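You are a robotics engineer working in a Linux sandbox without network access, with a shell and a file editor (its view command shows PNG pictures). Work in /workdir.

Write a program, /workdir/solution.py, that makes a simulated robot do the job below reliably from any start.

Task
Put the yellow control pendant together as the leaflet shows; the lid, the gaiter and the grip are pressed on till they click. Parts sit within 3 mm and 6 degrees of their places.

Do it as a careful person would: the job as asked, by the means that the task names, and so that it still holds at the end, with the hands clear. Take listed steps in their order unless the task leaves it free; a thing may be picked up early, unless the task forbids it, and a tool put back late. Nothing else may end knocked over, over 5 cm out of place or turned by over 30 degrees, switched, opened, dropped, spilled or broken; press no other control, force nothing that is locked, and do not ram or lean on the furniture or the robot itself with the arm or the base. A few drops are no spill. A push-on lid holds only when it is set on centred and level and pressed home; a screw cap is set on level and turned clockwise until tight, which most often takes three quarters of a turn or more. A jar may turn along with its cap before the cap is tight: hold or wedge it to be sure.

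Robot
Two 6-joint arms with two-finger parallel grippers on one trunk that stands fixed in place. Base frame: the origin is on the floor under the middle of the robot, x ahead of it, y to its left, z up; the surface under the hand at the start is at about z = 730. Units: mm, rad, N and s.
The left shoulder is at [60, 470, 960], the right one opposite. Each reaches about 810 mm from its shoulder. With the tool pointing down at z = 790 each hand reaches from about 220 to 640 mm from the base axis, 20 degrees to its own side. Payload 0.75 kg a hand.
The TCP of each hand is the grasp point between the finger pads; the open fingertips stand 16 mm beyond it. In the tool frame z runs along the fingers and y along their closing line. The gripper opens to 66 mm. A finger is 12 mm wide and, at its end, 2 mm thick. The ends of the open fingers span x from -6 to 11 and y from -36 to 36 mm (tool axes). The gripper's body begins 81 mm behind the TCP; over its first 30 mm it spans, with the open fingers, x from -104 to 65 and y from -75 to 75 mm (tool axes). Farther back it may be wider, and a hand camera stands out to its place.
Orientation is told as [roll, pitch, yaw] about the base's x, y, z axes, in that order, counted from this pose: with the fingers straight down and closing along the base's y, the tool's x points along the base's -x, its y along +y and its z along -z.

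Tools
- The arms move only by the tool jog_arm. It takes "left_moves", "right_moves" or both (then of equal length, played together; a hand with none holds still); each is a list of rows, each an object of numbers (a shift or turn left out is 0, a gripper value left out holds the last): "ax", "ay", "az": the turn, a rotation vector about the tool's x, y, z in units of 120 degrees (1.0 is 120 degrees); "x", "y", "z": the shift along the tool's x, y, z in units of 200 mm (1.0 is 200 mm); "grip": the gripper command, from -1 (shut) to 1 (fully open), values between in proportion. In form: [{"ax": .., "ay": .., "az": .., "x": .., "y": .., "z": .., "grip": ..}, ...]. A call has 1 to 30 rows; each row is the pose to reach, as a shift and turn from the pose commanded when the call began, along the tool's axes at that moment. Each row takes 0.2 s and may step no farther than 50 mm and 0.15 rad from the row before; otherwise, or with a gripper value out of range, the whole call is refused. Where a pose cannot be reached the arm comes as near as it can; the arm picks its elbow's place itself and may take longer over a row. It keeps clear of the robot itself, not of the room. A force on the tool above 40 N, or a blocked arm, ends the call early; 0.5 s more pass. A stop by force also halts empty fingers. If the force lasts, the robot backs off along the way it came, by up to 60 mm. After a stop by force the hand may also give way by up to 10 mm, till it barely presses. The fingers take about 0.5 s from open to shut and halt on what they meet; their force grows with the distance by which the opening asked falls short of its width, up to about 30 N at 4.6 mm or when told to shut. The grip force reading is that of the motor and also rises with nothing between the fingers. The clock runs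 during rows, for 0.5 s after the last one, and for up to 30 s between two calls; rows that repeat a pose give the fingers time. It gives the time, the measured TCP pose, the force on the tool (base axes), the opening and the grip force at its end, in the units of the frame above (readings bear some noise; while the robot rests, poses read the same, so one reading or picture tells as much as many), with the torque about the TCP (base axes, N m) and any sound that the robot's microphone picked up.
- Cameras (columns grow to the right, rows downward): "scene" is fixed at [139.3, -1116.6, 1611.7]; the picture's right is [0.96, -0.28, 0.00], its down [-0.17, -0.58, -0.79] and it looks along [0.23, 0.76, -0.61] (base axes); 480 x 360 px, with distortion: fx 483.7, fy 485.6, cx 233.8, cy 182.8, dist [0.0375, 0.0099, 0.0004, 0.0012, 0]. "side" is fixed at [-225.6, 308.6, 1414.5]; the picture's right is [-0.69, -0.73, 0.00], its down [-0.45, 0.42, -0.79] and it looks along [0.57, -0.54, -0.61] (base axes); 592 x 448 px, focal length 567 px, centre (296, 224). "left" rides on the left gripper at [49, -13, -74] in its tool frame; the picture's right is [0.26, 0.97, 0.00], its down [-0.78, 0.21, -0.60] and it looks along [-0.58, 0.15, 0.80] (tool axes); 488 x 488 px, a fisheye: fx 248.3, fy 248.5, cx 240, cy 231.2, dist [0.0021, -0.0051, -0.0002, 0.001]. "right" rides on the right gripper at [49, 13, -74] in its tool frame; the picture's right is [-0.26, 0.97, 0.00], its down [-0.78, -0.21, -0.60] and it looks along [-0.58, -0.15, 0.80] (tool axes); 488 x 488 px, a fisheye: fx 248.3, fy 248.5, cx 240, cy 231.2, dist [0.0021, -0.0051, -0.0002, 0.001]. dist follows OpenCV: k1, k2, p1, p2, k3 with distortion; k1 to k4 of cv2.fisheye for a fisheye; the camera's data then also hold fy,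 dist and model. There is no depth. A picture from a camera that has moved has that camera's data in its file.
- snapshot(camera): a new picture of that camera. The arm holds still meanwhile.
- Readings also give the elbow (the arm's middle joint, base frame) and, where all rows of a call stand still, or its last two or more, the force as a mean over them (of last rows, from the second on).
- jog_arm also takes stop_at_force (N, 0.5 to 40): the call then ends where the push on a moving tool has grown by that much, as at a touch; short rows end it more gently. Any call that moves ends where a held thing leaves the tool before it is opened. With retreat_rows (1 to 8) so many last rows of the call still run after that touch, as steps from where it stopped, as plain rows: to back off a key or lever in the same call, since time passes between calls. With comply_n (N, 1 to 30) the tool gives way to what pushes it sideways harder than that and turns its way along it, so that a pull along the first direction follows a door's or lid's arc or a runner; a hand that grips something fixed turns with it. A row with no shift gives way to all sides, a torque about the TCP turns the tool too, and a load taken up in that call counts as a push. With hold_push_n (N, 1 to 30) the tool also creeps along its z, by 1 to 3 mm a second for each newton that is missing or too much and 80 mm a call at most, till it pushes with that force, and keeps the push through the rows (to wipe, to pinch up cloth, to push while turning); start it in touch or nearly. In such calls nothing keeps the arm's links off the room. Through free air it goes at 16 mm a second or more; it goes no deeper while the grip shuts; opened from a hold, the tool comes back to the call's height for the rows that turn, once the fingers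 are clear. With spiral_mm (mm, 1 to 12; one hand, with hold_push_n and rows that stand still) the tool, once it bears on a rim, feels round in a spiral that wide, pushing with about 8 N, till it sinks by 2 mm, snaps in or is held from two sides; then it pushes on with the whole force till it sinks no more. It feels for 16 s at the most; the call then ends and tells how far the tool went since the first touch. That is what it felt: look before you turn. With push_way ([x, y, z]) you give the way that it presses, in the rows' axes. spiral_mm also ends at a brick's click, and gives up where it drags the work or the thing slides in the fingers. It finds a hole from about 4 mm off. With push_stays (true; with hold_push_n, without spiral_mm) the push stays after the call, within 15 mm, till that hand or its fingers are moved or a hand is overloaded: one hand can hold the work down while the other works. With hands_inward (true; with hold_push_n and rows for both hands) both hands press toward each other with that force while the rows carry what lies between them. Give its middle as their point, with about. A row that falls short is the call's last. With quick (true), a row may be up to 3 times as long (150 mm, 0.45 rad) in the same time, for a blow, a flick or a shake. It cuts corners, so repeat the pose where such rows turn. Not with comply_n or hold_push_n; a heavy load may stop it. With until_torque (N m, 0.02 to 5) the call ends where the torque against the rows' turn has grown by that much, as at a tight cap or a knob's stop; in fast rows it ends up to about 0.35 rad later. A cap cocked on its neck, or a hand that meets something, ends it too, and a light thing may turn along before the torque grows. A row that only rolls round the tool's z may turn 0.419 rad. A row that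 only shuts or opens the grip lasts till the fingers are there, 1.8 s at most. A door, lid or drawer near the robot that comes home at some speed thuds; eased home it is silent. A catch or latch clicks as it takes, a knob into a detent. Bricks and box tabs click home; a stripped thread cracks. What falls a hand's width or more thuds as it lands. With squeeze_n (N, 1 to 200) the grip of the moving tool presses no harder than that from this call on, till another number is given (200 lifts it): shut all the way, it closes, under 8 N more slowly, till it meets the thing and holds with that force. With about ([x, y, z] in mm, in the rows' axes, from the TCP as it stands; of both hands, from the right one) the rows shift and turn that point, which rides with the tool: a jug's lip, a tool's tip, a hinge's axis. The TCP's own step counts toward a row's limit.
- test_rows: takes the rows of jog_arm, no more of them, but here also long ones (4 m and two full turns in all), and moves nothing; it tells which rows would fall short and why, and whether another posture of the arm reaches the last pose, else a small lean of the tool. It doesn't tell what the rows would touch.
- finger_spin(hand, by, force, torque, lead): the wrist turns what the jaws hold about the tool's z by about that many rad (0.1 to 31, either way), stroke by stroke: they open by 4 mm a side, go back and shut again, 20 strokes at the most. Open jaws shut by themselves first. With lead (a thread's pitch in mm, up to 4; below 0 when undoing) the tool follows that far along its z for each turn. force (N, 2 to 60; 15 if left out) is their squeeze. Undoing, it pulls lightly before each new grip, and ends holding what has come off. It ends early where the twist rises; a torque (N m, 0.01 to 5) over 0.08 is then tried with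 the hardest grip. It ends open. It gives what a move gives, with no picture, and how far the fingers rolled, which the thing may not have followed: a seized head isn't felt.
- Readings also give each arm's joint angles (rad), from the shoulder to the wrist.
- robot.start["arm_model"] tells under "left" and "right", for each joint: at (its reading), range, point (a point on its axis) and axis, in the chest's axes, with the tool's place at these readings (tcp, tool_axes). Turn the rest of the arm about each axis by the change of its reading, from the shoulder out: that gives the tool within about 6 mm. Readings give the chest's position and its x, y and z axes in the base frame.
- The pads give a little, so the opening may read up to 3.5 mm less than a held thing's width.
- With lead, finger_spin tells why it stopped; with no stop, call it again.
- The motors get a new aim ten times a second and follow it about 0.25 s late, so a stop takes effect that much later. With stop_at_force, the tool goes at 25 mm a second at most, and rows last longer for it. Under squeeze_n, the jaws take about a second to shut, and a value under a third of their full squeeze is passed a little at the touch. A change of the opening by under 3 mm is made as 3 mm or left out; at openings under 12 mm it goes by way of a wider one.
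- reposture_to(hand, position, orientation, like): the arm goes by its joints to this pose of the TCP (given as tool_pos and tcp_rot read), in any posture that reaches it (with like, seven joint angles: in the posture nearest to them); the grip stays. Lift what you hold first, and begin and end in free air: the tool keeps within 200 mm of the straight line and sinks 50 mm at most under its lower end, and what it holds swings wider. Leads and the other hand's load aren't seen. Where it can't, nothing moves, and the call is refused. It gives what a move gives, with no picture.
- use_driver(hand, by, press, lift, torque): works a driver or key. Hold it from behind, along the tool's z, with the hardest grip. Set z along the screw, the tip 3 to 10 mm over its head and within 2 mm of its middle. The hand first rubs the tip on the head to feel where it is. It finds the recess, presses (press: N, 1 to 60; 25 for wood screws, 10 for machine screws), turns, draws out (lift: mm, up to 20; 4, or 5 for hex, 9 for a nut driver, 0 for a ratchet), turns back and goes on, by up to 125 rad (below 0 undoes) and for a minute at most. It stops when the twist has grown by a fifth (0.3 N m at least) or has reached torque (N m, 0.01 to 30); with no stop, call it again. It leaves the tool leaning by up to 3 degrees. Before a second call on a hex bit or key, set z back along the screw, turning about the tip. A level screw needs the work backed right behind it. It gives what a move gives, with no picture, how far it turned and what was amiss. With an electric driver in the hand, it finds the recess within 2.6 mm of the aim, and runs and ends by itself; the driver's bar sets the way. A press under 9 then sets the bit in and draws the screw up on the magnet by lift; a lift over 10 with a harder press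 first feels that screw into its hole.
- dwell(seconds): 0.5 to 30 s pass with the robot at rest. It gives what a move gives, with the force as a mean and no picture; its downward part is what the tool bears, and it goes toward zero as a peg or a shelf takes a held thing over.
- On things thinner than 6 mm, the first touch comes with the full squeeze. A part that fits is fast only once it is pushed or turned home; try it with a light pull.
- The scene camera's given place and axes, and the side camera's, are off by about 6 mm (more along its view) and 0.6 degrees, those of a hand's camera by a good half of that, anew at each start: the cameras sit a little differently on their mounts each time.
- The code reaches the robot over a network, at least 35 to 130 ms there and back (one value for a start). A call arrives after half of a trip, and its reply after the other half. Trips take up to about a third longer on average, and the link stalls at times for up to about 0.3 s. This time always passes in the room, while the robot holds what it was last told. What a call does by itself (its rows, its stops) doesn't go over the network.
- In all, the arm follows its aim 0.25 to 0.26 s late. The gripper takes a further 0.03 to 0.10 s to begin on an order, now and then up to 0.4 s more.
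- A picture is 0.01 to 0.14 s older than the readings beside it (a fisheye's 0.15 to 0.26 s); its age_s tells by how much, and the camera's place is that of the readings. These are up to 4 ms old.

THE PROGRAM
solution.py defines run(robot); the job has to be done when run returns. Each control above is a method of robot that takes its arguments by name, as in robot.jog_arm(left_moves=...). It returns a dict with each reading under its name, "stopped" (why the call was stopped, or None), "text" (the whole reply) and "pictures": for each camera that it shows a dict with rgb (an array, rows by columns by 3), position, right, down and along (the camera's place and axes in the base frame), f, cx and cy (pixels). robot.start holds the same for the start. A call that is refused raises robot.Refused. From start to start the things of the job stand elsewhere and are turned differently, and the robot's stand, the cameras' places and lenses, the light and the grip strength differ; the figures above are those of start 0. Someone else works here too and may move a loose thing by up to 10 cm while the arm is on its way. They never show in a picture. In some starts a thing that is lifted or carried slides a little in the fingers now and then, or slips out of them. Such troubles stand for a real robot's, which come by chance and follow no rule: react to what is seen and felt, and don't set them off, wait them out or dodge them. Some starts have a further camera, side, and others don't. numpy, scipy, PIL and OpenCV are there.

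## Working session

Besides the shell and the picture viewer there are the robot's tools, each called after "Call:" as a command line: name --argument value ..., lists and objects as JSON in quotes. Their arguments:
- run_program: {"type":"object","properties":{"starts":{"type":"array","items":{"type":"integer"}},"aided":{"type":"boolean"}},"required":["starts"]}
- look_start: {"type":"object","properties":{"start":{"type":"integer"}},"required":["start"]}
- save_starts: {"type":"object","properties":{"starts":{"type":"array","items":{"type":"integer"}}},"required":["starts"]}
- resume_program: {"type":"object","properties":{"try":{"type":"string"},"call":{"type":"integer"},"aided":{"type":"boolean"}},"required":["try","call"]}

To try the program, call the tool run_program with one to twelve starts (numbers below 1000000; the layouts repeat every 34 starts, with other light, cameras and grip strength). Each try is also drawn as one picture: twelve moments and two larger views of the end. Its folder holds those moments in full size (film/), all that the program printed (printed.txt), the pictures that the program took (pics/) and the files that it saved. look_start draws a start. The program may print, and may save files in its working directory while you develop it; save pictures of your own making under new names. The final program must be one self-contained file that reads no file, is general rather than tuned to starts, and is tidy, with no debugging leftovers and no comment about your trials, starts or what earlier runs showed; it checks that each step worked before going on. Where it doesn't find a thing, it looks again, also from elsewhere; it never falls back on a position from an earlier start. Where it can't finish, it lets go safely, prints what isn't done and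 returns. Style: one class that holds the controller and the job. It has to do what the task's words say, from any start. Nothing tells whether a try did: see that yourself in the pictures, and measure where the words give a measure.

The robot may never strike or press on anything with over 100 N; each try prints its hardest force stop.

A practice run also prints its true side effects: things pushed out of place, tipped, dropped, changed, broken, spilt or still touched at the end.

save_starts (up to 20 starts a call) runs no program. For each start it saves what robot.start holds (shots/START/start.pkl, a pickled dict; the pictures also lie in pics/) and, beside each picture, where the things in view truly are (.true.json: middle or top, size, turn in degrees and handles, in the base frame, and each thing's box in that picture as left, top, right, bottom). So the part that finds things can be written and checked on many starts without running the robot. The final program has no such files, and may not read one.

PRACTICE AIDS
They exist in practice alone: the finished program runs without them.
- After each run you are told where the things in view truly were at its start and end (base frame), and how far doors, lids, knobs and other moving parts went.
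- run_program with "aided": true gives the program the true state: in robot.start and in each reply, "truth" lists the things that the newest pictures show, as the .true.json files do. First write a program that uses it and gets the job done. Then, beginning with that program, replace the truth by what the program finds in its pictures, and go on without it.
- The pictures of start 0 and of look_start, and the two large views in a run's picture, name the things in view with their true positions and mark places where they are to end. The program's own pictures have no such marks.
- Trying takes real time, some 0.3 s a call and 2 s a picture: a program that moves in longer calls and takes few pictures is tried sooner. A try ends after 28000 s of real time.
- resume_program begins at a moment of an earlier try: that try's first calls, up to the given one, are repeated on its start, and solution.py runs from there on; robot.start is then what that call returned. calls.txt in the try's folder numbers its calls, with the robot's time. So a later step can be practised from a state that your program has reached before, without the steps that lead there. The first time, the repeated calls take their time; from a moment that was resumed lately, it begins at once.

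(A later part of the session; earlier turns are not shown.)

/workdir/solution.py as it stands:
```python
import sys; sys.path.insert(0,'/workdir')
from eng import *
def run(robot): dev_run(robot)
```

```bash
cd /workdir && cat src/g_plan.py src/d_arm.py
```

```text
    # ------------------------------------------------------------ planning

    def pose_cost(self, arm, tool, opening, above, scene):
        """How awkward it is to work at a pose and to come down to it; infinite where that can't be done."""
        if tool[2, 2] > -0.6:
            return np.inf
        top = shifted(tool, above * UP)
        spare = min(arm.spare(tool), arm.spare(top))
        room = min(arm.room(arm.solve(tool)), arm.room(arm.solve(top))) if spare > 0 else -1
        if room < 0:
            return np.inf
        tips, hand = apply(tool, finger_points(round(opening))), apply(tool, HAND_POINTS)
        tip_room = clearance(tips, scene, 6)
        hand_room = min(clearance(hand, scene, 25), hand[:, 2].min() - TABLE_HEIGHT)
        stand_room = self.stand_room(arm, tool, opening)
        if tip_room < 0.3 or hand_room < 6 or stand_room < 5:
            return np.inf
        return (max(0, 1 - stand_room / 20) ** 2 + max(0, 1 - spare / 30) ** 2 + max(0, 1 - room / 0.3) ** 2
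                + (1 - tip_room / 6) ** 2 * 1.5 + (1 - hand_room / 25) ** 2)

    def ways(self, arm, turns, pose, holds, scene, above=25, margins=(3, 8), skews=SKEWS[:1]):
        """For each hold that the arm can have on a part at a pose: its cost, the part's turn and the fingers' margin."""
        found = {}
        for hold in holds:
            width, skewed = hold.grasp.width, [turn @ hold.pose @ skew @ inverse(hold.pose) for turn in turns for skew in skews]
            options = [(self.pose_cost(arm, pose @ turn @ hold.pose, width + 2 * margin, above, scene) - margin / 25, turn, margin)
                       for turn in skewed for margin in {min(margin, (OPEN - width) / 2) for margin in margins}]
            best = min(options, key=lambda option: option[0])
            if best[0] < np.inf:
                found[hold] = best
        return found

    def picks(self, turns, pose, holds, scene):
        """The ways in which each arm can take a part; only if there are none may the hand come at it askew."""
        starts = {arm: self.ways(arm, turns, pose, holds, scene) for arm in self.arms}
        if any(starts.values()):
            return starts
        return {arm: self.ways(arm, turns, pose, holds, scene, 15, (3,), SKEWS) for arm in self.arms}

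    @staticmethod
    def moves(arm, first, last, spot=None):
        """The plans for all holds that suit both ends of a move."""
        return [Plan(hold.cost + first[hold][0] + last[hold][0], arm, hold, first[hold][2], first[hold][1], last[hold][1], spot)
                for hold in first if hold in last]

    def free_spots(self, thing, scene, margin=7):
        """Poses in which a part can stand on the table, clear of other things; the handiest come first."""
        kind, (low, high) = thing.kind, self.table
        cells, eye = grid(low - 4, high + 4, 2), UP * 1e4
        depth = cast(scene, eye, unit(lifted(cells, TABLE_HEIGHT) - eye).reshape(-1, 3))[0].reshape(cells.shape[:2])
        room = 2 * ndimage.distance_transform_edt(np.isinf(depth)) * np.all((cells >= low) & (cells <= high), -1)
        places, found = grid(low, high, 12).reshape(-1, 2), []
        for yaw in np.arange(0, 2 * np.pi / kind.symmetry - 0.01, np.pi / 12):
            index = ((places[:, None] + (kind.bulk @ about_z(yaw).T)[:, :2] - cells[0, 0]) / 2).round()
            least = ndimage.map_coordinates(room.T, np.moveaxis(index, -1, 0), order=0).min(1)
            costs = np.linalg.norm(places - RELAY, axis=1) / 400 + (1 - least / 25).clip(0) ** 2
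            found += [(cost, frame([*place, TABLE_HEIGHT], yaw=yaw)) for cost, place in zip(costs[least > margin], places[least > margin])]
        given = []
        for _, spot in sorted(found, key=lambda pair: pair[0]):
            mark = np.r_[spot[:2, 3], 70 * spot[:2, 0]]
            if not given or np.linalg.norm(given - mark, axis=1).min() > 26:
                given.append(mark)
                yield spot

    def plan_righting(self, thing):
        """The next move of a fallen part: onto its foot if that can be done, or else to lie where it can."""
        kind, scene = thing.kind, self.scene(thing)
        fall, turned = min(product(kind.falls, kind.turns), key=lambda pair: lean(thing.pose @ pair[1] @ inverse(pair[0].tipped())))
        spots = list(islice(self.free_spots(thing, scene, 10), 60))

        def tippings(pose, less, places):
            starts = self.picks([turned], pose, fall.holds, scene)
            rests, plans = [turn @ kind.laid(fall.tipped(less)) for turn in kind.turns[::kind.symmetry // 12 or 1]], []
            for spot, rest, arm in product(places, rests, self.arms):
                for plan in self.moves(arm, starts[arm], self.ways(arm, [rest], spot, starts[arm], scene, margins=(4,)), spot):
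                    plan.cost += (np.arccos(-(rest @ plan.hold.pose)[2, 2]) / 0.6) ** 2 + cramped(spot @ rest, kind, scene)
                    plans.append(plan)
                if len(plans) > 150:
                    break
            return sorted(plans, key=lambda plan: plan.cost)

        for plan in tippings(thing.pose, RIGHTING, spots):
            return plan
        for spot in spots:
            for plan in {plan.last_turn.tobytes(): plan for plan in tippings(thing.pose, 0, [spot])[::-1]}.values():
                onward = tippings(spot @ plan.last_turn @ inverse(turned), RIGHTING, spots[:8])
                if onward and onward[0].cost < 6:
                    return plan
        raise Trouble(f"the fallen {kind.name} is out of reach")

    def plan(self, thing):
        """The next move of a part: to its seat if an arm can do that well, or else to a better spot on the table.

        A part that leans may have to be set down leaning, to tip onto its foot there.
        """
        kind, scene = thing.kind, self.scene(thing)
        if kind.falls and lean(thing.pose) > 0.9:
            return self.plan_righting(thing)

        def ways(arm, pose, holds, **how):
            return self.ways(arm, kind.turns, pose, holds, scene, **how)

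        usable = [hold for hold in thing.holds if not (thing.snagged and hold.grasp.seats)]
        starts = self.picks(kind.turns, thing.pose, usable, scene)
        seats = ways(self.right, shifted(thing.goal, kind.drop * UP), [hold for hold in thing.holds if hold.grasp.seats],
                     above=min(kind.hover + 8, 65), margins=(1.5,))
        if not seats:
            raise Trouble(f"the seat of the {kind.name} is out of reach")
        ideal = min(hold.cost + way[0] for hold, way in seats.items())
        plans, rests = self.moves(self.right, starts[self.right], seats), [kind.turns]
        if lean(thing.pose) > 0.15:
            rests.append([kind.laid(frame(yaw=-heading(thing.pose)) @ frame(axes=thing.pose[:3, :3]))])
        for tried, spot in enumerate(self.free_spots(thing, scene) if any(starts.values()) else ()):
            if plans and cheapest(plans).cost < ideal + DETOUR + tried / 40:
                break
            firsts = [plan for arm, turns in product(self.arms, rests)
                      for plan in self.moves(arm, starts[arm], self.ways(arm, turns, spot, starts[arm], scene, margins=(3,)), spot)]
            for plan in firsts:
                plan.cost += 2 * (lean(plan.last_turn) > 0.15)
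            if firsts:
                first = cheapest(firsts)
                onward = [plan.cost for plan in self.moves(self.right, ways(self.right, spot, seats), seats)]
                if first.arm is self.left and min(onward, default=9) > ideal + 2:
                    onward += [ideal + DETOUR + 1 + hold.cost + way[0] for hold, way in ways(self.right, spot, thing.holds).items()]
                if onward:
                    first.cost += min(onward) + DETOUR + cramped(spot, kind, scene)
                    plans.append(first)
        if not plans:
            raise Trouble(f"the {kind.name} is out of reach")
        return cheapest(plans)


# ---------------------------------------------------------------- arms

JOINT_LIMITS = np.array([(-2.9, 2.9), (-1.7, 1.208), (0.48, 2.85), (-2.55, 2.55), (0.25, 2.13), (-2.92, 2.92)])
MOUNT_SPREAD = np.array([3, 3, 3, 0.008, 0.008, 0.008])
OFFSET_SPREAD = 0.03
WRIST_REACH = 599.0


class Arm:
    """What is known of one arm: its links, its readings, their errors and the seat of its camera."""

    def __init__(self, side, start):
        model = start["arm_model"][side]
        shoulder, elbow, wrist = np.array(model["point"])[[1, 3, 5]]
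        self.side, self.shoulder = side, shoulder + start["chest position"]
        self.upper, self.fore, self.hand = norm(elbow - shoulder), norm(wrist - elbow), norm(model["tcp"] - wrist)
        self.crank = np.arcsin(np.cross(UP, unit(elbow - shoulder)) @ model["axis"][1]) - model["at"][1]
        self.offsets, self.sightings, self.load = np.zeros(6), [], None
        self.read(start)
        self.aim = self.reading + self.sag(self.reading)
        self.mount = inverse(self.forward(self.reading)) @ Picture(start["pictures"][side]).pose
        self.finger_sighting = inverse(self.mount), np.diag(1 / MOUNT_SPREAD)
        self.elbow_way = 1

    def read(self, reply):
        axes = Rotation.from_euler("xyz", reply[self.side + "_tcp_rot"]).as_matrix() @ TOOL_DOWN
        self.reading = self.solve(frame(reply[self.side + "_tool_pos"], axes))
        self.opening = reply[self.side + "_grip_width"]
        self.force = np.array(reply.get(self.side + "_mean force", reply[self.side + "_ft_force"]))

    @property
    def angles(self):
        return self.reading + self.error(self.reading)

    @property
    def pose(self):
        return self.forward(self.angles)

    def forward(self, q):
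        """The tool's pose at some joint angles."""
        waist = about_z(q[0])
        forearm = waist @ about_y(q[1] + q[2])
        axes = forearm @ about_z(q[3]) @ about_y(q[4]) @ about_z(q[5])
        elbow = self.shoulder + self.upper * (waist @ about_y(q[1] + self.crank))[:, 2]
        return frame(elbow + self.fore * forearm[:, 2] + self.hand * axes[:, 2], axes)

    def solve(self, pose):
        """The joint angles of a pose; out of reach they are those of the stretched arm."""
        x, y, z = pose[:3, 3] - self.hand * pose[:3, 2] - self.shoulder
        cosine = (x * x + y * y + z * z - self.upper ** 2 - self.fore ** 2) / (2 * self.upper * self.fore)
        bend = np.arccos(min(1, max(-1, cosine)))
        rise = np.arctan2(self.fore * np.sin(bend), self.upper + self.fore * np.cos(bend))
        arm = np.arctan2(y, x), np.arctan2(np.hypot(x, y), z) - rise - self.crank, bend + self.crank
        wrist = (about_z(arm[0]) @ about_y(arm[1] + arm[2])).T @ pose[:3, :3]
        return np.array([*arm, np.arctan2(wrist[1, 2], wrist[0, 2]), np.arccos(min(1, max(-1, wrist[2, 2]))),
                         np.arctan2(wrist[2, 1], -wrist[2, 0])])

    def room(self, q):
        """How far the nearest joint is from the end of its range."""
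        reading = q - self.offsets
        return float(min((reading - JOINT_LIMITS[:, 0]).min(), (JOINT_LIMITS[:, 1] - reading).min()))

    def spare(self, pose):
        """How much farther out than a pose the arm could reach."""
        x, y, z = apply(pose, [0, 0, -self.hand]) - self.shoulder
        return float(np.sqrt(max(WRIST_REACH ** 2 - z * z, 0)) - np.hypot(x, y))

    def nearest(self, pose, inward=0.0):
        """The joint angles of a pose, drawn toward the shoulder as far as it is out of reach, or farther."""
        way = unit((apply(pose, [0, 0, -self.hand]) - self.shoulder) * [1, 1, 0])
        return self.solve(shifted(pose, way * min(self.spare(pose), -inward)))

    def rates(self, q):
        """How the tool's point moves with each joint."""
        place = self.forward(q)[:3, 3]
        return np.stack([(self.forward(q + 1e-4 * e)[:3, 3] - place) / 1e-4 for e in np.eye(6)], 1)

    def wrist(self, q):
        return apply(self.forward(q), [0, 0, -self.hand])

    def rocked(self, pose, shift, twist):
        """A pose whose tip is shifted by rocking the wrist, and turned about the upright."""
        rock = np.cross(pose[:3, 2], shift) / self.hand
        return frame(pose[:3, 3] + shift, turn([*rock[:2], twist]) @ pose[:3, :3])

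    def stretch(self, q):
        """The level distance from the shoulder to the wrist."""
        return self.upper * np.sin(q[1] + self.crank) + self.fore * np.sin(q[1] + q[2])

    def error(self, q):
        """By how much the joints truly stand beyond their readings; the shoulder bends as the arm stretches."""
        return self.offsets + [0, 2.5e-5 * (self.stretch(q) - 500), 0, 0, 0, 0]

    def sag(self, q):
        """By how much the joints' aims must lead them to bear the arm's weight."""
        return np.array([0, -4.3e-5 * self.stretch(q), -0.009, 0, 0, 0])

    def play(self, q):
        """By how much the joints' aims must lead them to overcome friction."""
        return np.array([0.003, 2.5e-5 * self.stretch(q), 0.008, 0.0035, 0.0035, 0.0035])

    def misfits(self, change, case):
        """How badly the sightings agree with a change to the offsets and the camera's seat."""
        mount, (seen, sure) = self.mount @ step(change[6:]), self.finger_sighting
        misses = [(self.offsets + change[:6]) / OFFSET_SPREAD, sure @ gap(seen, inverse(mount))]
        for reading, seen, sure in self.sightings:
            camera = self.forward(reading + self.error(reading) + change[:6]) @ mount
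            misses.append(sure @ gap(seen, inverse(camera) @ case))
        return np.concatenate(misses)
```

```bash
cd /workdir && cat src/e_shapes.py
```

```text
# ---------------------------------------------------------------- the hand and the things

OPEN = 66.0
FINGERTIP = np.array([2.0, 0.0, 15.5])
BLADE = [(8.5, 0.1, 14.8), (-1.2, 0, 14.3), (8.5, 1.7, 14.8), (-1.2, 1.6, 14.3), (-26.6, 7.1, -57), (-26.6, 19, -57),
         (26.5, 6, -48.3), (18, 22, -32)]
KNUCKLE = [(19 + 8.9 * np.cos(a), y, -51.1 + 8.9 * np.sin(a)) for a in np.arange(12) * np.pi / 6 for y in (8, 26.4)]
ROOT = [(x, y, z) for x in (-17.7, 20) for y in (7.3, 26.4) for z in (-58, -85)]
PAD = [(x, y, z) for x in (-6, 6) for y in (0, 2) for z in (0, 15.5)]
HAND_POINTS = skin([box(BLACK, (-19, 14), (-75, 75), (-111, -74)), box(BLACK, (-30, 30), (-38, 38), (-200, -100)),
                    box(BLACK, (-105, -20), (-23, 23), (-155, -99)), box(BLACK, (20, 64), (-26, 26), (-100, -68))], 10)
STAND_FRONT, STAND_TOP = 177.0, 836.5


@lru_cache(maxsize=None)
def fingers(opening, pieces=(0, 1, 2)):
    """The two fingers in the tool's frame."""
    return [Hull(BLACK, (np.array((BLADE, KNUCKLE, ROOT, PAD)[piece]) + [0, opening / 2, 0]) * [1, side, 1])
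            for piece in pieces for side in (-1, 1)]


@lru_cache(maxsize=None)
def finger_points(opening):
    return np.vstack([skin(fingers(opening, (0, 3)), 4), skin(fingers(opening, (1, 2)), 20)])


def walls(colour, outer, inner, zs, x=0.0):
    """A rectangular frame, given by its outer and inner half sizes."""
    return [solid for k in (-1, 1) for solid in (
        box(colour, (x - outer[0], x + outer[0]), (k * inner[1], k * outer[1]), zs),
        box(colour, (x + k * inner[0], x + k * outer[0]), (-inner[1], inner[1]), zs))]


def case_shape():
    solids = [box(PLATE, (-110, 110), (-48, 48), (0.8, 11.8)), box(YELLOW, (-87.2, 87.2), (-21.3, 21.3), (11.8, 16))]
    for k in (-1, 1):
        solids += [box(YELLOW, (-93.1, 93.1), (k * 21.3, k * 27.1), (11.8, 44)),
                   box(YELLOW, (-88.6, 88.6), (k * 21.3, k * 23), (44, 47.4)),
                   box(YELLOW, (k * 87.2, k * 93.1), (-21.3, 21.3), (11.8, 26)),
                   Round(MIRROR, 3, (16, 41.4), k * POST), Round(STEEL, 2.1, (41.4, 42.4), k * POST)]
        for j in (-1, 1):
            solids += [box(YELLOW, (k * 87.2, k * 93.1), (j * 8.45, j * 21.3), (26, 44)),
                       box(YELLOW, (k * 87.2, k * 88.6), (j * 13.2, j * 21.3), (44, 47.4))]
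    return solids


def leaflet_shape():
    """A pale wedge with the yellow drawings of the steps on its face."""
    drawings = [(-153, 197), (-51, 193), (51, 197), (153, 190), (-165, 103), (-52, 110), (50, 125), (140, 105),
                (-165, 28), (-88, 20), (50, 48), (150, 43)]
    return [Hull(TABLE, [(x, y, z) for x in (-210, 210) for y, z in ((-96, 0), (96, 0), (57, 265))]),
            *(Hull(YELLOW, [(x + i, 0.577 * (z + j) - 96 - k, z + j) for i in (-25, 25) for j in (-8, 8) for k in (0, 1)])
              for x, z in drawings)]


# A place on the table that both hands reach.
RELAY = (300, -30)
POST, KEYS, STICK = 62.0, -25.0, 36.0
LABEL = np.array([(x, -27.1, z) for x in np.linspace(-27, 27, 10) for z in (25, 29, 33)])
TILTS = tuple(np.radians([sign * angle for angle in (0, 10, 19, 26, 31, 36, 41, 47) for sign in (1, -1)][1:]))
# Further tilts, for a part that leans away from the hand.
STEEP = tuple(np.radians([sign * angle for angle in (55, 62, 69) for sign in (1, -1)]))
# Small turns of the hand about its fingertips, which a part follows as the fingers shut.
SKEWS = [frame(FINGERTIP, turn([x, 0, z])) @ frame(-FINGERTIP) for x in (0, 0.1, -0.1, 0.2, -0.2) for z in (0, 0.1, -0.1, 0.2, -0.2)]
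ROUND, ALONG, ACROSS = 24, (0.0, np.pi), (np.pi / 2, -np.pi / 2)
ON_TABLE = (4, 4, 0.6, 0.004, 0.004, 0.12)


@dataclass
class Grasp:
    """The lowest point of a part that the fingertips reach, which way they close on it, and how wide it is there."""
    point: tuple
    heading: float
    width: float
    cost: float = 0.0
    seats: bool = True
    tilts: tuple = TILTS

    def pose(self, tilt):
        """The tool's pose in the part's frame; a tilted finger reaches the point with its lower corner."""
        side = np.array([5.0 * np.sign(tilt), 0, 0])
        return (frame(self.point, yaw=self.heading - np.pi / 2) @ frame(side * (1 - abs(tilt)), about_y(tilt) @ TOOL_DOWN)
                @ frame(side - FINGERTIP))


@dataclass(eq=False)
class Hold:
    """A grasp at some tilt, with the tool's pose in the part's frame."""
    grasp: Grasp
    pose: np.ndarray
    cost: float


class Fall:
    """A way in which a part may lie: tipped by some degrees about the line along which it is then taken."""

    def __init__(self, degrees, point, heading, width):
        self.angle, self.axis, grasp = np.radians(degrees), about_z(heading)[:, 0], Grasp(point, heading, width, seats=False)
        level = frame(point) @ inverse(self.tipped())
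        self.holds = [Hold(grasp, level @ Grasp(-4 * UP, heading + flip, width).pose(tilt), (tilt / 0.6) ** 2)
                      for flip in ALONG for tilt in TILTS]

    def tipped(self, less=0.0):
        return frame(axes=turn((self.angle - less) * self.axis))


@dataclass(eq=False)
class Kind:
    """A kind of thing; it looks the same after a turn by a whole circle divided by its symmetry.

    Heights above its seat: it comes in at arrival, is lined up at hover, meets the work at entry and is let go at drop.
    """
    name: str
    solids: list
    symmetry: int = 1
    grasps: tuple = ()
    squeeze: float = 15.0
    arrival: float = 0.0
    hover: float = 0.0
    entry: float = 0.0
    drop: float = 0.0
    tolerance: float = 3.2
    clicks: bool = False
    soft: bool = False
    sure: float = 0.3
    rests: tuple = (0,)
    spread: tuple = ON_TABLE
    falls: tuple = ()

    def __post_init__(self):
        self.points = skin(self.solids, 9)
        self.turns = [frame(yaw=2 * np.pi * k / self.symmetry) for k in range(self.symmetry)]
        self.height = max(solid.high[2] for solid in self.solids)
        inner = lifted(grid(self.points.min(0), self.points.max(0), 9).reshape(-1, 2), self.height / 2)
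        self.bulk = np.vstack([self.points, inner[Delaunay(self.points[:, :2]).find_simplex(inner[:, :2]) >= 0]])

    def laid(self, tipped):
        """The pose over the table of the part when it is tipped in some way."""
        return shifted(tipped, -apply(tipped, self.points)[:, 2].min() * UP)

    def turned_like(self, pose, other):
        """Of the poses that look the same as one, the nearest to another."""
        pose = min((pose @ turn for turn in self.turns), key=lambda same: norm(gap(same, other)[3:]))
        return pose @ frame(yaw=gap(pose, other)[5]) if self.symmetry == ROUND else pose

    def apart(self, pose, seat):
        """How far the farthest of its points lies beside or above its place in a seat."""
        misses = apply(self.turned_like(pose, seat), self.points) - apply(seat, self.points)
        return np.linalg.norm(np.maximum(misses, [-np.inf, -np.inf, 0]), axis=1).max()


CASE = Kind("case", case_shape(), 2, spread=(3, 3, 1, 0.004, 0.004, 0.03))
GROMMET = Kind(
    "slot grommet",
    [box(BLACK, (-3.4, 3.4), (-8.1, 8.1), (0.6, 17.6)),
     *(box(BLACK, (k * 3.4, k * 7.45), (-12, 12), (0.6, 17.6)) for k in (-1, 1))],
    2, [Grasp((0, 0, 4.5), 0, 15), Grasp((0, 0, 8.5), 0, 15, 0.2), Grasp((0, 0, 4.5), np.pi / 2, 24, 0.6, False)], 20,
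    arrival=36, hover=25, entry=18, sure=0.45, falls=[Fall(90, (0, 0, 9), 0, 15), Fall(90, (0, 0, 9), np.pi / 2, 24)])
DAMPER = Kind(
    "damper ring", [Round(RED, 8, (0, 11.7)), Round(BLACK, 3.5, (11.7, 11.75))],
    ROUND, [Grasp((0, 0, 3.5), 0, 16), Grasp((0, 0, 7), 0, 16, 1.0, False)], 5,
    arrival=44, hover=31, entry=26.5, drop=14, soft=True, falls=[Fall(90, (0, 0, 6), 0, 16)])
BOARD = Kind(
    "joystick board",
    [box(GREEN, (-71, 71), (-18, 18), (0, 2.1), [(-POST, 0, 3.8), (POST, 0, 3.8)]),
     box(BLACK, (STICK - 11, STICK + 11), (-10.8, 10.8), (2.1, 14)), Round(MIRROR, 4, (14, 75), STICK),
     *walls(WHITE, (26.6, 16.5), (23.7, 13.6), (2.1, 6), KEYS), *(Round(GOLD, 5.9, (2.1, 2.3), KEYS + x) for x in (-12, 12))],
    1, [*(Grasp((STICK, 0, 5.5), heading, 22) for heading in ALONG + ACROSS),
        *(Grasp((STICK, 0, 35), k * np.pi / 4, 8, 1.5, False, TILTS + STEEP) for k in range(8))], 30,
    arrival=36, hover=23, entry=14.5, sure=0.25, rests=(5,), spread=(5, 5, 5, 0.16, 0.16, 0.1),
    falls=[Fall(101, (STICK, 0, 26), heading, 8) for heading in ALONG])
KEYPAD = Kind(
    "keypad",
    [box(GREY, (-23.4, 23.4), (-13.4, 13.4), (0.5, 4)), *(Round(GREY, (7.85, 7.55), (4, 27), x) for x in (-12, 12))],
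    2, [*(Grasp((12, 0, 15.5), heading, 16) for heading in ACROSS), Grasp((0, 0, 15.5), 0, 40, 0.5, False)], 15,
    arrival=80, hover=7.5, entry=4, sure=0.25, falls=[Fall(102.6, (0, 0, 17), 0, 40)])
GASKET = Kind(
    "gasket", walls(BLUE, (93, 27), (89.2, 23.2), (1, 3.2)),
    2, [*(Grasp((x, 0, 0.5), heading, 54, x / 80) for x in (0, 35, 70) for heading in ACROSS),
        *(Grasp((91.1, 0, 0.5), heading, 3.8, 1.5, False) for heading in ALONG),
        *(Grasp((0, 25.1, 0.5), heading, 3.8, 1.5, False) for heading in ACROSS)], 10,
    arrival=72, hover=72, entry=4, tolerance=2.4, soft=True, sure=0.4, rests=(12, 0), spread=(5, 5, 3, 0.02, 0.02, 0.06))
LID = Kind(
    "lid",
    [box(YELLOW, (-93, 93), (-27, 27), (6.8, 11), [(KEYS - 12, 0, 9.5), (KEYS + 12, 0, 9.5), (STICK, 0, 11)]),
     Round(YELLOW, 14, (11, 15.5), STICK, bore=11)],
    1, [*(Grasp((x, 0, 6.3), heading, 54, abs(x) / 100) for x in (0, -30, 30) for heading in ACROSS),
        *(Grasp((x, 0, 6.3), heading, 54, 0.7, False) for x in (-60, 60) for heading in ACROSS),
        *(Grasp((STICK, 0, 11.8), k * np.pi / 4, 28, 1.0, False) for k in range(8))], 30,
    arrival=72, hover=13, entry=7, clicks=True)
GAITER = Kind(
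    "gaiter",
    [Round(BLACK, 21.9, (0, 2.8)), Round(BLACK, 18.4, (2.8, 7)), Round(BLACK, (18.4, 10.1), (7, 27)), Round(BLACK, 7, (27, 33.8))],
    ROUND, [Grasp((0, 0, 30.3), 0, 14)], 15,
    arrival=62, hover=55, entry=24, clicks=True, sure=0.5, falls=[Fall(115.7, (0, 0, 2), 0, 44)])
COLLAR = Kind(
    "collar", [Round(STEEL, 25.2, (9.2, 9.5), bore=19.6)],
    ROUND, [Grasp((0, 0, 2), 0, 50.5)], 15, arrival=58, hover=24, entry=5, sure=0.35)
GRIP = Kind(
    "grip",
    [Round(RED, (9.4, 12.4), (0, 4)), Round(RED, 12.4, (4, 20)), Round(RED, (12.4, 10.8), (20, 25)), Round(RED, (10.8, 6), (25, 27))],
    ROUND, [Grasp((0, 0, 7.5), 0, 25)], 20, arrival=28, hover=19, entry=15, clicks=True, soft=True, sure=0.55,
    falls=[Fall(90, (0, 0, 13), 0, 25)])
REST = Kind(
    "board rest", [*(box(WOOD, (x - 7, x + 7), (-75, 75), (0, 12)) for x in (-40, 40)), box(WOOD, (-33, 33), (-12, 12), (0, 4))],
    2, sure=0.22)
LEAFLET = Kind("leaflet", leaflet_shape())
PLAINEST = [CASE, LEAFLET, LID, REST, BOARD, GASKET, GAITER, GRIP, COLLAR, KEYPAD, GROMMET, DAMPER]


class Thing:
    """A thing on the table; a part has its seat in the frame of the thing that takes it."""

    def __init__(self, kind, base=None, seat=(0, 0, 0)):
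        self.kind, self.solids, self.base, self.seat, self.pose = kind, list(kind.solids), base, frame(seat), None
        self.lost_at, self.deeper, self.snagged = np.array([*RELAY, TABLE_HEIGHT]), 0.0, False
        self.holds = [Hold(grasp, grasp.pose(tilt), grasp.cost + (tilt / 0.6) ** 2) for grasp in kind.grasps for tilt in grasp.tilts]

    def distrust(self, failed, missed=False):
        """Make a failed hold less attractive; grip deeper after a miss, and a gaiter that was caught by its cone higher up."""
        self.deeper += 1.5 if missed else -1.5 * (self.kind is GAITER)
        for hold in self.holds:
            hold.cost += 0.2 * (hold is failed) + 0.3 * (hold.grasp is failed.grasp)

    def lose(self, place):
        self.pose, self.lost_at = None, place[:3, 3]

    def top(self, pose, grasp):
        """How far the part at some pose stands above the point of a grasp."""
        return apply(pose, self.kind.points)[:, 2].max() - apply(pose, grasp.point)[2]

    @property
    def goal(self):
        return self.base.goal @ self.seat if self.base else self.pose


@dataclass
class Load:
    """A part in a hand: its pose in the tool's frame, its width, its turn in the seat, and the opening when it was last seen."""
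    thing: Thing
    pose: np.ndarray
    width: float
    turn: np.ndarray
    seen_at: float = 0.0

    def shape(self, opening):
        """Its solids, squashed between the fingers if it is soft."""
        kind, across = self.thing.kind, self.pose[1, :3]
        loss = 1 - (opening + 0.075 * kind.squeeze) / self.width
        if not kind.soft or loss < 0.03 or self.width < 10:
            return kind.solids
        return [Moved(solid, frame(axes=np.eye(3) - loss * np.outer(across, across))) for solid in kind.solids]


@dataclass
class Plan:
    """How an arm takes a part and sets it down, with the part's turn at both ends; with no spot it goes to its seat."""
    cost: float
    arm: Arm
    hold: Hold
    margin: float
    first_turn: np.ndarray
    last_turn: np.ndarray
    spot: np.ndarray = None


def cheapest(plans):
    return min(plans, key=lambda plan: plan.cost)


def cramped(spot, kind, scene):
    """The cost of standing a part close to other things."""
    return 2 * max(0, 1 - clearance(apply(spot, kind.points), scene) / 16) ** 2
```

```bash
cd /workdir && cat lg.sh rs.sh eng.py ed.py; ls runs | tail -30
```

```text
#!/bin/bash
# lg.sh RUNGLOB FROM TO : log of parts FROM..TO
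f=$(ls -d runs/$1* | tail -1)/log.txt
awk -v a=$2 -v b=${3:-$2} '/^=====/{k=$2} k!="" && k>=a && k<=b' $f | grep -v -E "^   pic|CHECKPOINT" | sed -E 's/ +/ /g; s/\[ /[/g; s/Grasp\(point=//; s/heading=//; s/, cost.*seats=[A-Za-z]*\)//; s/([0-9]\.[0-9])[0-9]+/\1/g' | cut -c1-150
#!/bin/bash
# rs.sh RUN N [STOP] : dev solution that resumes at checkpoint N of RUN
printf "import sys; sys.path.insert(0,'/workdir')\nfrom eng import *\ndef run(robot): dev_run(robot,'/workdir/runs/$1/ck_$2.pkl',${3:-99})\n" > /workdir/solution.py
grep "CHECKPOINT $2 " /workdir/runs/$1/log.txt
import glob,time
_src=''.join(open(_f).read() for _f in sorted(glob.glob('/workdir/src/*.py')))
import os,linecache
_fn='/workdir/_all.py'; linecache.cache[_fn]=(len(_src),None,_src.splitlines(True),_fn)
exec(compile(_src,_fn,'exec'))
np.set_printoptions(precision=2,suppress=True,linewidth=200)
def _fmt(a):
    if isinstance(a,(float,np.floating)): return '%.3g'%a if abs(a)<10 else '%.1f'%a
    return str(a)
import builtins
LOG=[None]
def tolog():
    LOG[0]=open('log.txt','w',buffering=1)
def log(*a,**k): builtins.print(*a,file=LOG[0],**k)
def print(*a,**k): log(*a,**k)
PendantJob.note=lambda self,*a: log('[%s]'%getattr(self,'reply',{}).get('time',0),*map(_fmt,a))
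import dv,pickle
def wrap(angle, period=2*np.pi): return (angle+period/2)%period-period/2
def levelled(pose): return frame(pose[:3,3],yaw=heading(pose))
def draw(pic,items,s=2,scene=(),gam=0.8,box=None):
    im=np.clip(255*(dv.up(pic.rgb,s).clip(0,255)/255.)**gam,0,255).astype(np.uint8)
    for k,(sol,T) in enumerate(items):
        o=Outline(pic,sol,T,[x for j,x in enumerate(items) if j!=k]+list(scene))
        if not len(o.points): continue
        o.search(T,1.5); m=o.misses(T)
        for u,mm,w in zip(o.pixels,m,o.quality):
            cv2.circle(im,(int(round(((u[0]+.5)*s-.5)*8)),int(round(((u[1]+.5)*s-.5)*8))),7,(0,255,0) if abs(mm)<0.8 and w>0.3 else (255,0,255),-1,cv2.LINE_AA,3)
    if box is not None: im=im[box[1]*s:box[3]*s,box[0]*s:box[2]*s]
    return im[::-1,::-1] if pic.fisheye else im
def tpose(t): return frame([t['centre'][0],t['centre'][1],t['foot_top_z'][0]],yaw=np.radians(t['yaw']))
def thing(e,n,i=0): return [t for t in e if t['name']==n][i]
def simple_mask(pic):
    d=(pic.rgb.max(2)<62).astype(np.uint8)
    d=cv2.morphologyEx(d,cv2.MORPH_OPEN,np.ones((5,5)))
    n,l=cv2.connectedComponents(d); m=(l==l[2,2])|(l==l[485,2])|(l==l[485,485])|(l==l[2,485])
    return cv2.dilate(m.astype(np.uint8),np.ones((5,5)))
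def multifit(model,par,free,views,rounds=(4,3,2,1.5,1.5),spread=(5,5,5,.1,.1,.1),verbose=True):
    """views: list of [pic,pose,scene]; fits the poses and the model's free dims."""
    par=dict(par)
    for reach in rounds:
        sol=model(**par); H=np.zeros((len(free),)*2); g=np.zeros(len(free)); ag=[]
        for v in views:
            pic,T,scene=v[:3]
            T,a,inf=fit_shape(pic,sol,T,spread,scene,reaches=(reach,)); v[1]=T; ag.append(a)
            if not free: continue
            o=Outline(pic,sol,T,scene)
            if len(o.points)<8: continue
            ow=o.search(T,reach); m=o.misses(T)
            w=ow/(1+(m/max(.5,reach/4))**2)**2
            J=np.stack([(o.misses(T@step(n))-m)/n.sum() for n in np.diag([.02]*3+[2e-4]*3)],1)
            eye=apply(inverse(T),pic.pose[:3,3]); K=[]
            from scipy.spatial import cKDTree
            def allp(sl):
                out=[]
                for s0,s1 in zip(sol,sl):
                    e=s1.edges(eye,0.1); out+= [x[0] for x in e]
                return np.vstack(out)
            P0=allp(sol); t0=cKDTree(P0); q0=P0[t0.query(o.points)[1]]
            def pr(P): return np.sum(pic.project(apply(T,P))*o.across,1)
            for f in free:
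                p2=dict(par); p2[f]+=0.25; P1=allp(model(**p2)); q1=P1[cKDTree(P1).query(q0)[1]]
                K.append((pr(q1)-pr(q0))/0.25)
            K=np.array(K).T; K[np.abs(K)<0.15]=0
            A=J.T@(w[:,None]*J)+np.diag(np.array(spread,float)**-2.)*.8; B=J.T@(w[:,None]*K)
            H+=K.T@(w[:,None]*K)-B.T@np.linalg.solve(A,B); g+=K.T@(w*m)-B.T@np.linalg.solve(A,J.T@(w*m))
        if free:
            d=-np.linalg.solve(H+np.eye(len(free))*1,g); sd=np.sqrt(np.diag(np.linalg.inv(H+np.eye(len(free))*1)))
            for f,x in zip(free,d): par[f]+=float(np.clip(x,-1.5,1.5))
        if verbose: print(reach,'agree %.2f'%np.mean(ag),{f:round(par[f],2) for f in free})
    if free and verbose: print('sd',dict(zip(free,sd.round(2).tolist())))
    return par
def aspic(d):
    p=Picture.__new__(Picture); p.__dict__=dict(d); p.rgb=p.rgb.astype(np.float32); return p
def gam(im,g=.75,top=255.): return np.clip(255*(np.clip(im,0,255)/top)**g,0,255).astype(np.uint8)
def crop(p,P,half,size=300,img=None,s=1):
    u=p.project(np.array(P,float)); r=max(8,half*p.focal[0]/norm(P-p.pose[:3,3]))
    k=size/(2*r); M=np.array([[-k,0,size/2+k*u[0]],[0,-k,size/2+k*u[1]]])
    return cv2.warpAffine(gam(p.rgb),M,(size,size),flags=cv2.INTER_CUBIC),M
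def show(p,items,P,half,size=300,scene=()):
    im,M=crop(p,P,half,size)
    for k,(sol,T) in enumerate(items):
        o=Outline(p,sol,T,[x for j,x in enumerate(items) if j!=k]+list(scene),spacing=2)
        if not len(o.points): continue
        o.search(T,1.5); m=o.misses(T)
        for u,mm,w in zip(o.pixels@M[:,:2].T+M[:,2],m,o.quality):
            cv2.circle(im,(int(u[0]*8),int(u[1]*8)),8,(0,255,0) if abs(mm)<0.8 and w>0.3 else (255,0,255),-1,cv2.LINE_AA,3)
    return im
NAMES={'slot grommet':GROMMET,'damper ring':DAMPER,'joystick board':BOARD,'rubber keypad':KEYPAD,'lid gasket':GASKET,'pendant lid':LID,'stick gaiter':GAITER,'clamp collar':COLLAR,'stick grip':GRIP,'pendant case':CASE,'wooden board rest':REST,'pendant leaflet':LEAFLET}
def fill(J,tr):
    for t in tr:
        if t['name'] in NAMES:
            for th in J.things:
                if th.kind is NAMES[t['name']] and th.pose is None: th.pose=tpose(t); break
class Spy:
    """counts calls, prints sounds, stops and truth changes"""
    def __init__(s,robot,n=0): s.robot=robot; s.start=robot.start; s.Refused=robot.Refused; s.n=n; s.pics=0; s.last={}; s.truth=robot.start.get('truth')
    def __getattr__(s,name):
        f=getattr(s.robot,name)
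        def g(**k):
            s.n+=1; r=f(**k)
            if r.get('stopped'): print('   STOP',s.n,r['stopped'])
            for l in r.get('text','').splitlines():
                if re.search('sound|click|thud|heard|microph',l,re.I): print('   SOUND',s.n,l[:200])
            for h in ('left','right'):
                w=r.get(h+'_grip_width')
                if w is not None and name=='jog_arm' and 'grip' not in (k.get(h+'_moves') or [{}])[0] and abs(w-s.last.get(h,w))>.3: print('   WIDTH',s.n,h,s.last[h],'->',w,r[h+'_grasp_force'],'t',r['time'])
                if w is not None: s.last[h]=w
            if name=='snapshot':
                s.pics+=1
                if r.get('truth'): s.truth=r['truth']
            return r
        return g
import re
def true_seats(J,names=None):
    tr=J.robot.truth
    if not tr: return
    try: J.robot.case=tpose(thing(tr,'pendant case'))
    except Exception: pass
    for t in tr:
        if t['name'] in NAMES and NAMES[t['name']].grasps and (names is None or NAMES[t['name']] in names):
            print('   TRUE',t['name'],apply(inverse(J.robot.case),t['centre']),'yaw',wrap(t['yaw']-np.degrees(heading(J.robot.case)),360),'tilt',t['tilt'],t['foot_top_z'])
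def checkpoint(J,name):
    r=J.robot; J.robot=None
    for t in J.things: t.kind=t.kind.name
    pickle.dump((J,r.n),open(f'ck_{name}.pkl','wb')); KINDS={k.name:k for k in NAMES.values()}
    for t in J.things: t.kind=KINDS[t.kind]
    J.robot=r; print('CHECKPOINT',name,'call',r.n)
def restore(robot,f):
    J,n=pickle.load(open(f,'rb')); KINDS={k.name:k for k in NAMES.values()}
    for t in J.things: t.kind=KINDS[t.kind]
    J.robot=Spy(robot,n); return J
_fit=fit_shape; _count=[0]
def overlays(on=True):
    def fit(picture,solids,guess,spread,scene=(),*a,**k):
        r=_fit(picture,solids,guess,spread,scene,*a,**k)
        if picture.fisheye:
            P=apply(r[0],np.mean([s.middle for s in solids],0)); half=max(22,1.15*max(norm(apply(r[0],s.middle)-P)+s.radius*.8 for s in solids))
            im=show(picture,[(solids,r[0])],P,min(half,norm(P-picture.pose[:3,3])*.85),330,scene); _count[0]+=1
            cv2.putText(im,'%d: %.2f'%(_count[0],r[1]),(4,16),0,.5,(255,255,255),1); dv.save('f%03d.jpg'%_count[0],im); print('  fit#%d'%_count[0],end=' ')
        return r
    globals()['fit_shape']=fit if on else _fit

def axes(az,tilt,yaw): return about_z(az)@about_y(-tilt)@about_z(yaw-az)@TOOL_DOWN

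def versus(J,th,pose=None):
    """truth beside an estimate (pose given) or in the case's frame"""
    tr=getattr(J.robot,'known',None)
    if not tr: return ''
    c=[t for k,t in tr.items() if NAMES.get(t['name']) is th.kind]
    if not c: return 'no truth'
    if pose is not None:
        P=apply(pose,[0,0,th.kind.height/2]); t=min(c,key=lambda t:norm(P-t['centre']))
        return 'err %s yaw %.0f tilt %d/%d'%(np.round(P-t['centre']),wrap(np.degrees(heading(pose))-t['yaw'],360/th.kind.symmetry if th.kind is not CASE else 360),np.degrees(lean(pose)),t['tilt'])
    C=[t for t in tr.values() if t['name']=='pendant case']
    if not C: return 'no case'
    C=tpose(C[0]); G=(inverse(J.case.pose)@th.goal)[:3,3]+[0,0,th.kind.height/2]
    t=min(c,key=lambda t:norm(apply(inverse(C),t['centre'])-G))
    return 'TRUE %s yaw %.0f tilt %d at %s'%(np.round(apply(inverse(C),t['centre'])-G,1),wrap(t['yaw']-np.degrees(heading(C)),360/th.kind.symmetry),t['tilt'],t['centre'])
PendantJob.versus=versus
class Spy2(Spy):
    def __init__(s,robot,n=0):
        Spy.__init__(s,robot,n); s.known={}; s.learn(robot.start.get('truth'))
    def learn(s,tr):
        used=set()
        for t in sorted(tr or [],key=lambda t:min([norm(np.subtract(t['centre'],u['centre'])) for u in s.known.values() if u['name']==t['name']] or [0])):
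            if t['name'] not in NAMES: continue
            keys=[k for k,u in s.known.items() if u['name']==t['name'] and k not in used]
            k=min(keys,key=lambda k:norm(np.subtract(t['centre'],s.known[k]['centre'])),default=None)
            twin=t['name'] in('slot grommet','damper ring') and sum(u['name']==t['name'] for u in s.known.values())<2
            if k is None or twin and norm(np.subtract(t['centre'],s.known[k]['centre']))>3: k=len(s.known)
            else:
                u=s.known[k]; J=getattr(s,'job',None); held=J and any(a.load and NAMES[t['name']] is a.load.thing.kind for a in J.arms)
                if not held and (norm(np.subtract(t['centre'],u['centre']))>2.5 or abs(t['tilt']-u['tilt'])>3): print('   MOVED',t['name'],u['centre'],u['yaw'],u['tilt'],'->',t['centre'],t['yaw'],t['tilt'])
            s.known[k]=t; used.add(k)
    def __getattr__(s,name):
        if name in('job','known'): raise AttributeError(name)
        g=Spy.__getattr__(s,name)
        def h(**k):
            r=g(**k)
            if name=='snapshot':
                s.learn(r.get('truth')); print('   pic',s.pics,'call',s.n)
            return r
        return h
def checkpoint(J,name):
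    r=J.robot; J.robot=None; reply=J.reply; J.reply={'time':reply['time']}; T=set(J.things+J.parts)
    for t in T: t.kind=t.kind.name
    pickle.dump((J,r.n,r.known),open(f'ck_{name}.pkl','wb')); KINDS={k.name:k for k in NAMES.values()}
    for t in T: t.kind=KINDS[t.kind]
    J.robot=r; J.reply=reply; print('CHECKPOINT',name,'call',r.n)
def restore(robot,f):
    J,n,known=pickle.load(open(f,'rb')); KINDS={k.name:k for k in NAMES.values()}
    for t in set(J.things+J.parts):
        t.lost_at=np.array([300,-30,730.]) if t.__dict__.get('lost_at') is None else t.lost_at; t.__dict__.setdefault('deeper',0.); t.__dict__.setdefault('snagged',False); t.kind=KINDS[t.kind]; t.holds=Thing(t.kind).holds
        if t is not J.case: t.solids=list(t.kind.solids)
    J.robot=Spy2(robot,n); J.robot.known=known; J.robot.job=J; return J
def dev_run(robot,resume=None,stop=99):
    import traceback
    tolog()
    if resume: J=restore(robot,resume); J.get_ready=lambda:None
    else: J=PendantJob(Spy2(robot)); J.robot.job=J
    cls=PendantJob; fit=cls.fit; look=cls.look; K=[0]
    def fit2(s,th):
        if th not in s.things: return
        i=s.parts.index(th); g=s.__dict__.pop('get_ready',None); checkpoint(s,i)
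        if i>=stop: raise Trouble('dev stop')
        print('=====',i,th.kind.name,'cpu %.0f'%time.process_time()); return fit(s,th)
    def look2(s,arm):
        p=look(s,arm); K[0]+=1
        d=dict(p.__dict__); d['rgb']=cv2.imencode('.png',p.rgb.astype(np.uint8))[1]; d['hidden']=np.packbits(p.hidden)
        pickle.dump(dict(pic=d,tool=arm.pose,side=arm.side,opening=arm.opening,load=arm.load and (arm.load.thing.kind.name,arm.load.pose),
             things=[(t.kind.name,t.pose) for t in s.things],placed=[(t.kind.name,t.goal) for t in s.parts if t not in s.things],truth=list(s.robot.known.values())),open('p%03d.pkl'%s.robot.pics,'wb'))
        return p
    cls.fit=fit2; cls.look=look2
    try: J.run()
    except Exception: print(traceback.format_exc()); builtins.print('CRASH',traceback.format_exc()[-300:])
    L=open('log.txt').read().splitlines()
    builtins.print('\n'.join(l.split(' TRUE')[0][:100].replace('TROUBLE ','') for l in L if re.search('TROUBLE|Stopped|put together|withdrawing',l))[:420],'cpu %.0f'%time.process_time())
def loadp(run,i):
    d=sorted(glob.glob(f'/workdir/runs/{run}*'))[-1]; D=pickle.load(open(f'{d}/p{i:03d}.pkl','rb')); q=D['pic']
    q['rgb']=cv2.imdecode(q['rgb'],1); q['hidden']=np.unpackbits(q['hidden']).reshape(488,488); D['pic']=aspic(q); return D
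KINDS={k.name:k for k in NAMES.values()}
def sub(f,a,b,n=1):
    f='/workdir/src/'+f if '/' not in f and f[1]=='_' else f
    s=open(f).read(); assert a in s,(f,a); open(f,'w').write(s.replace(a,b) if n==0 else s.replace(a,b,n))
def between(f,a,b,new):
    f='/workdir/src/'+f; s=open(f).read(); i=s.index(a); j=s.index(b,i) if b else len(s); open(f,'w').write(s[:i]+new+s[j:])
040_start161
040_start183
041_start160
042_start205
042_start207
042_start208
042_start209
042_start210
042_start211
043_start205
043_start210
043_start212
043_start213
043_start214
043_start215
044_start210
045_start210
046_start210
047_start204
047_start206
047_start216
047_start218
047_start219
047_start220
047_start221
047_start223
047_start224
047_start225
047_start228
047_start237
```

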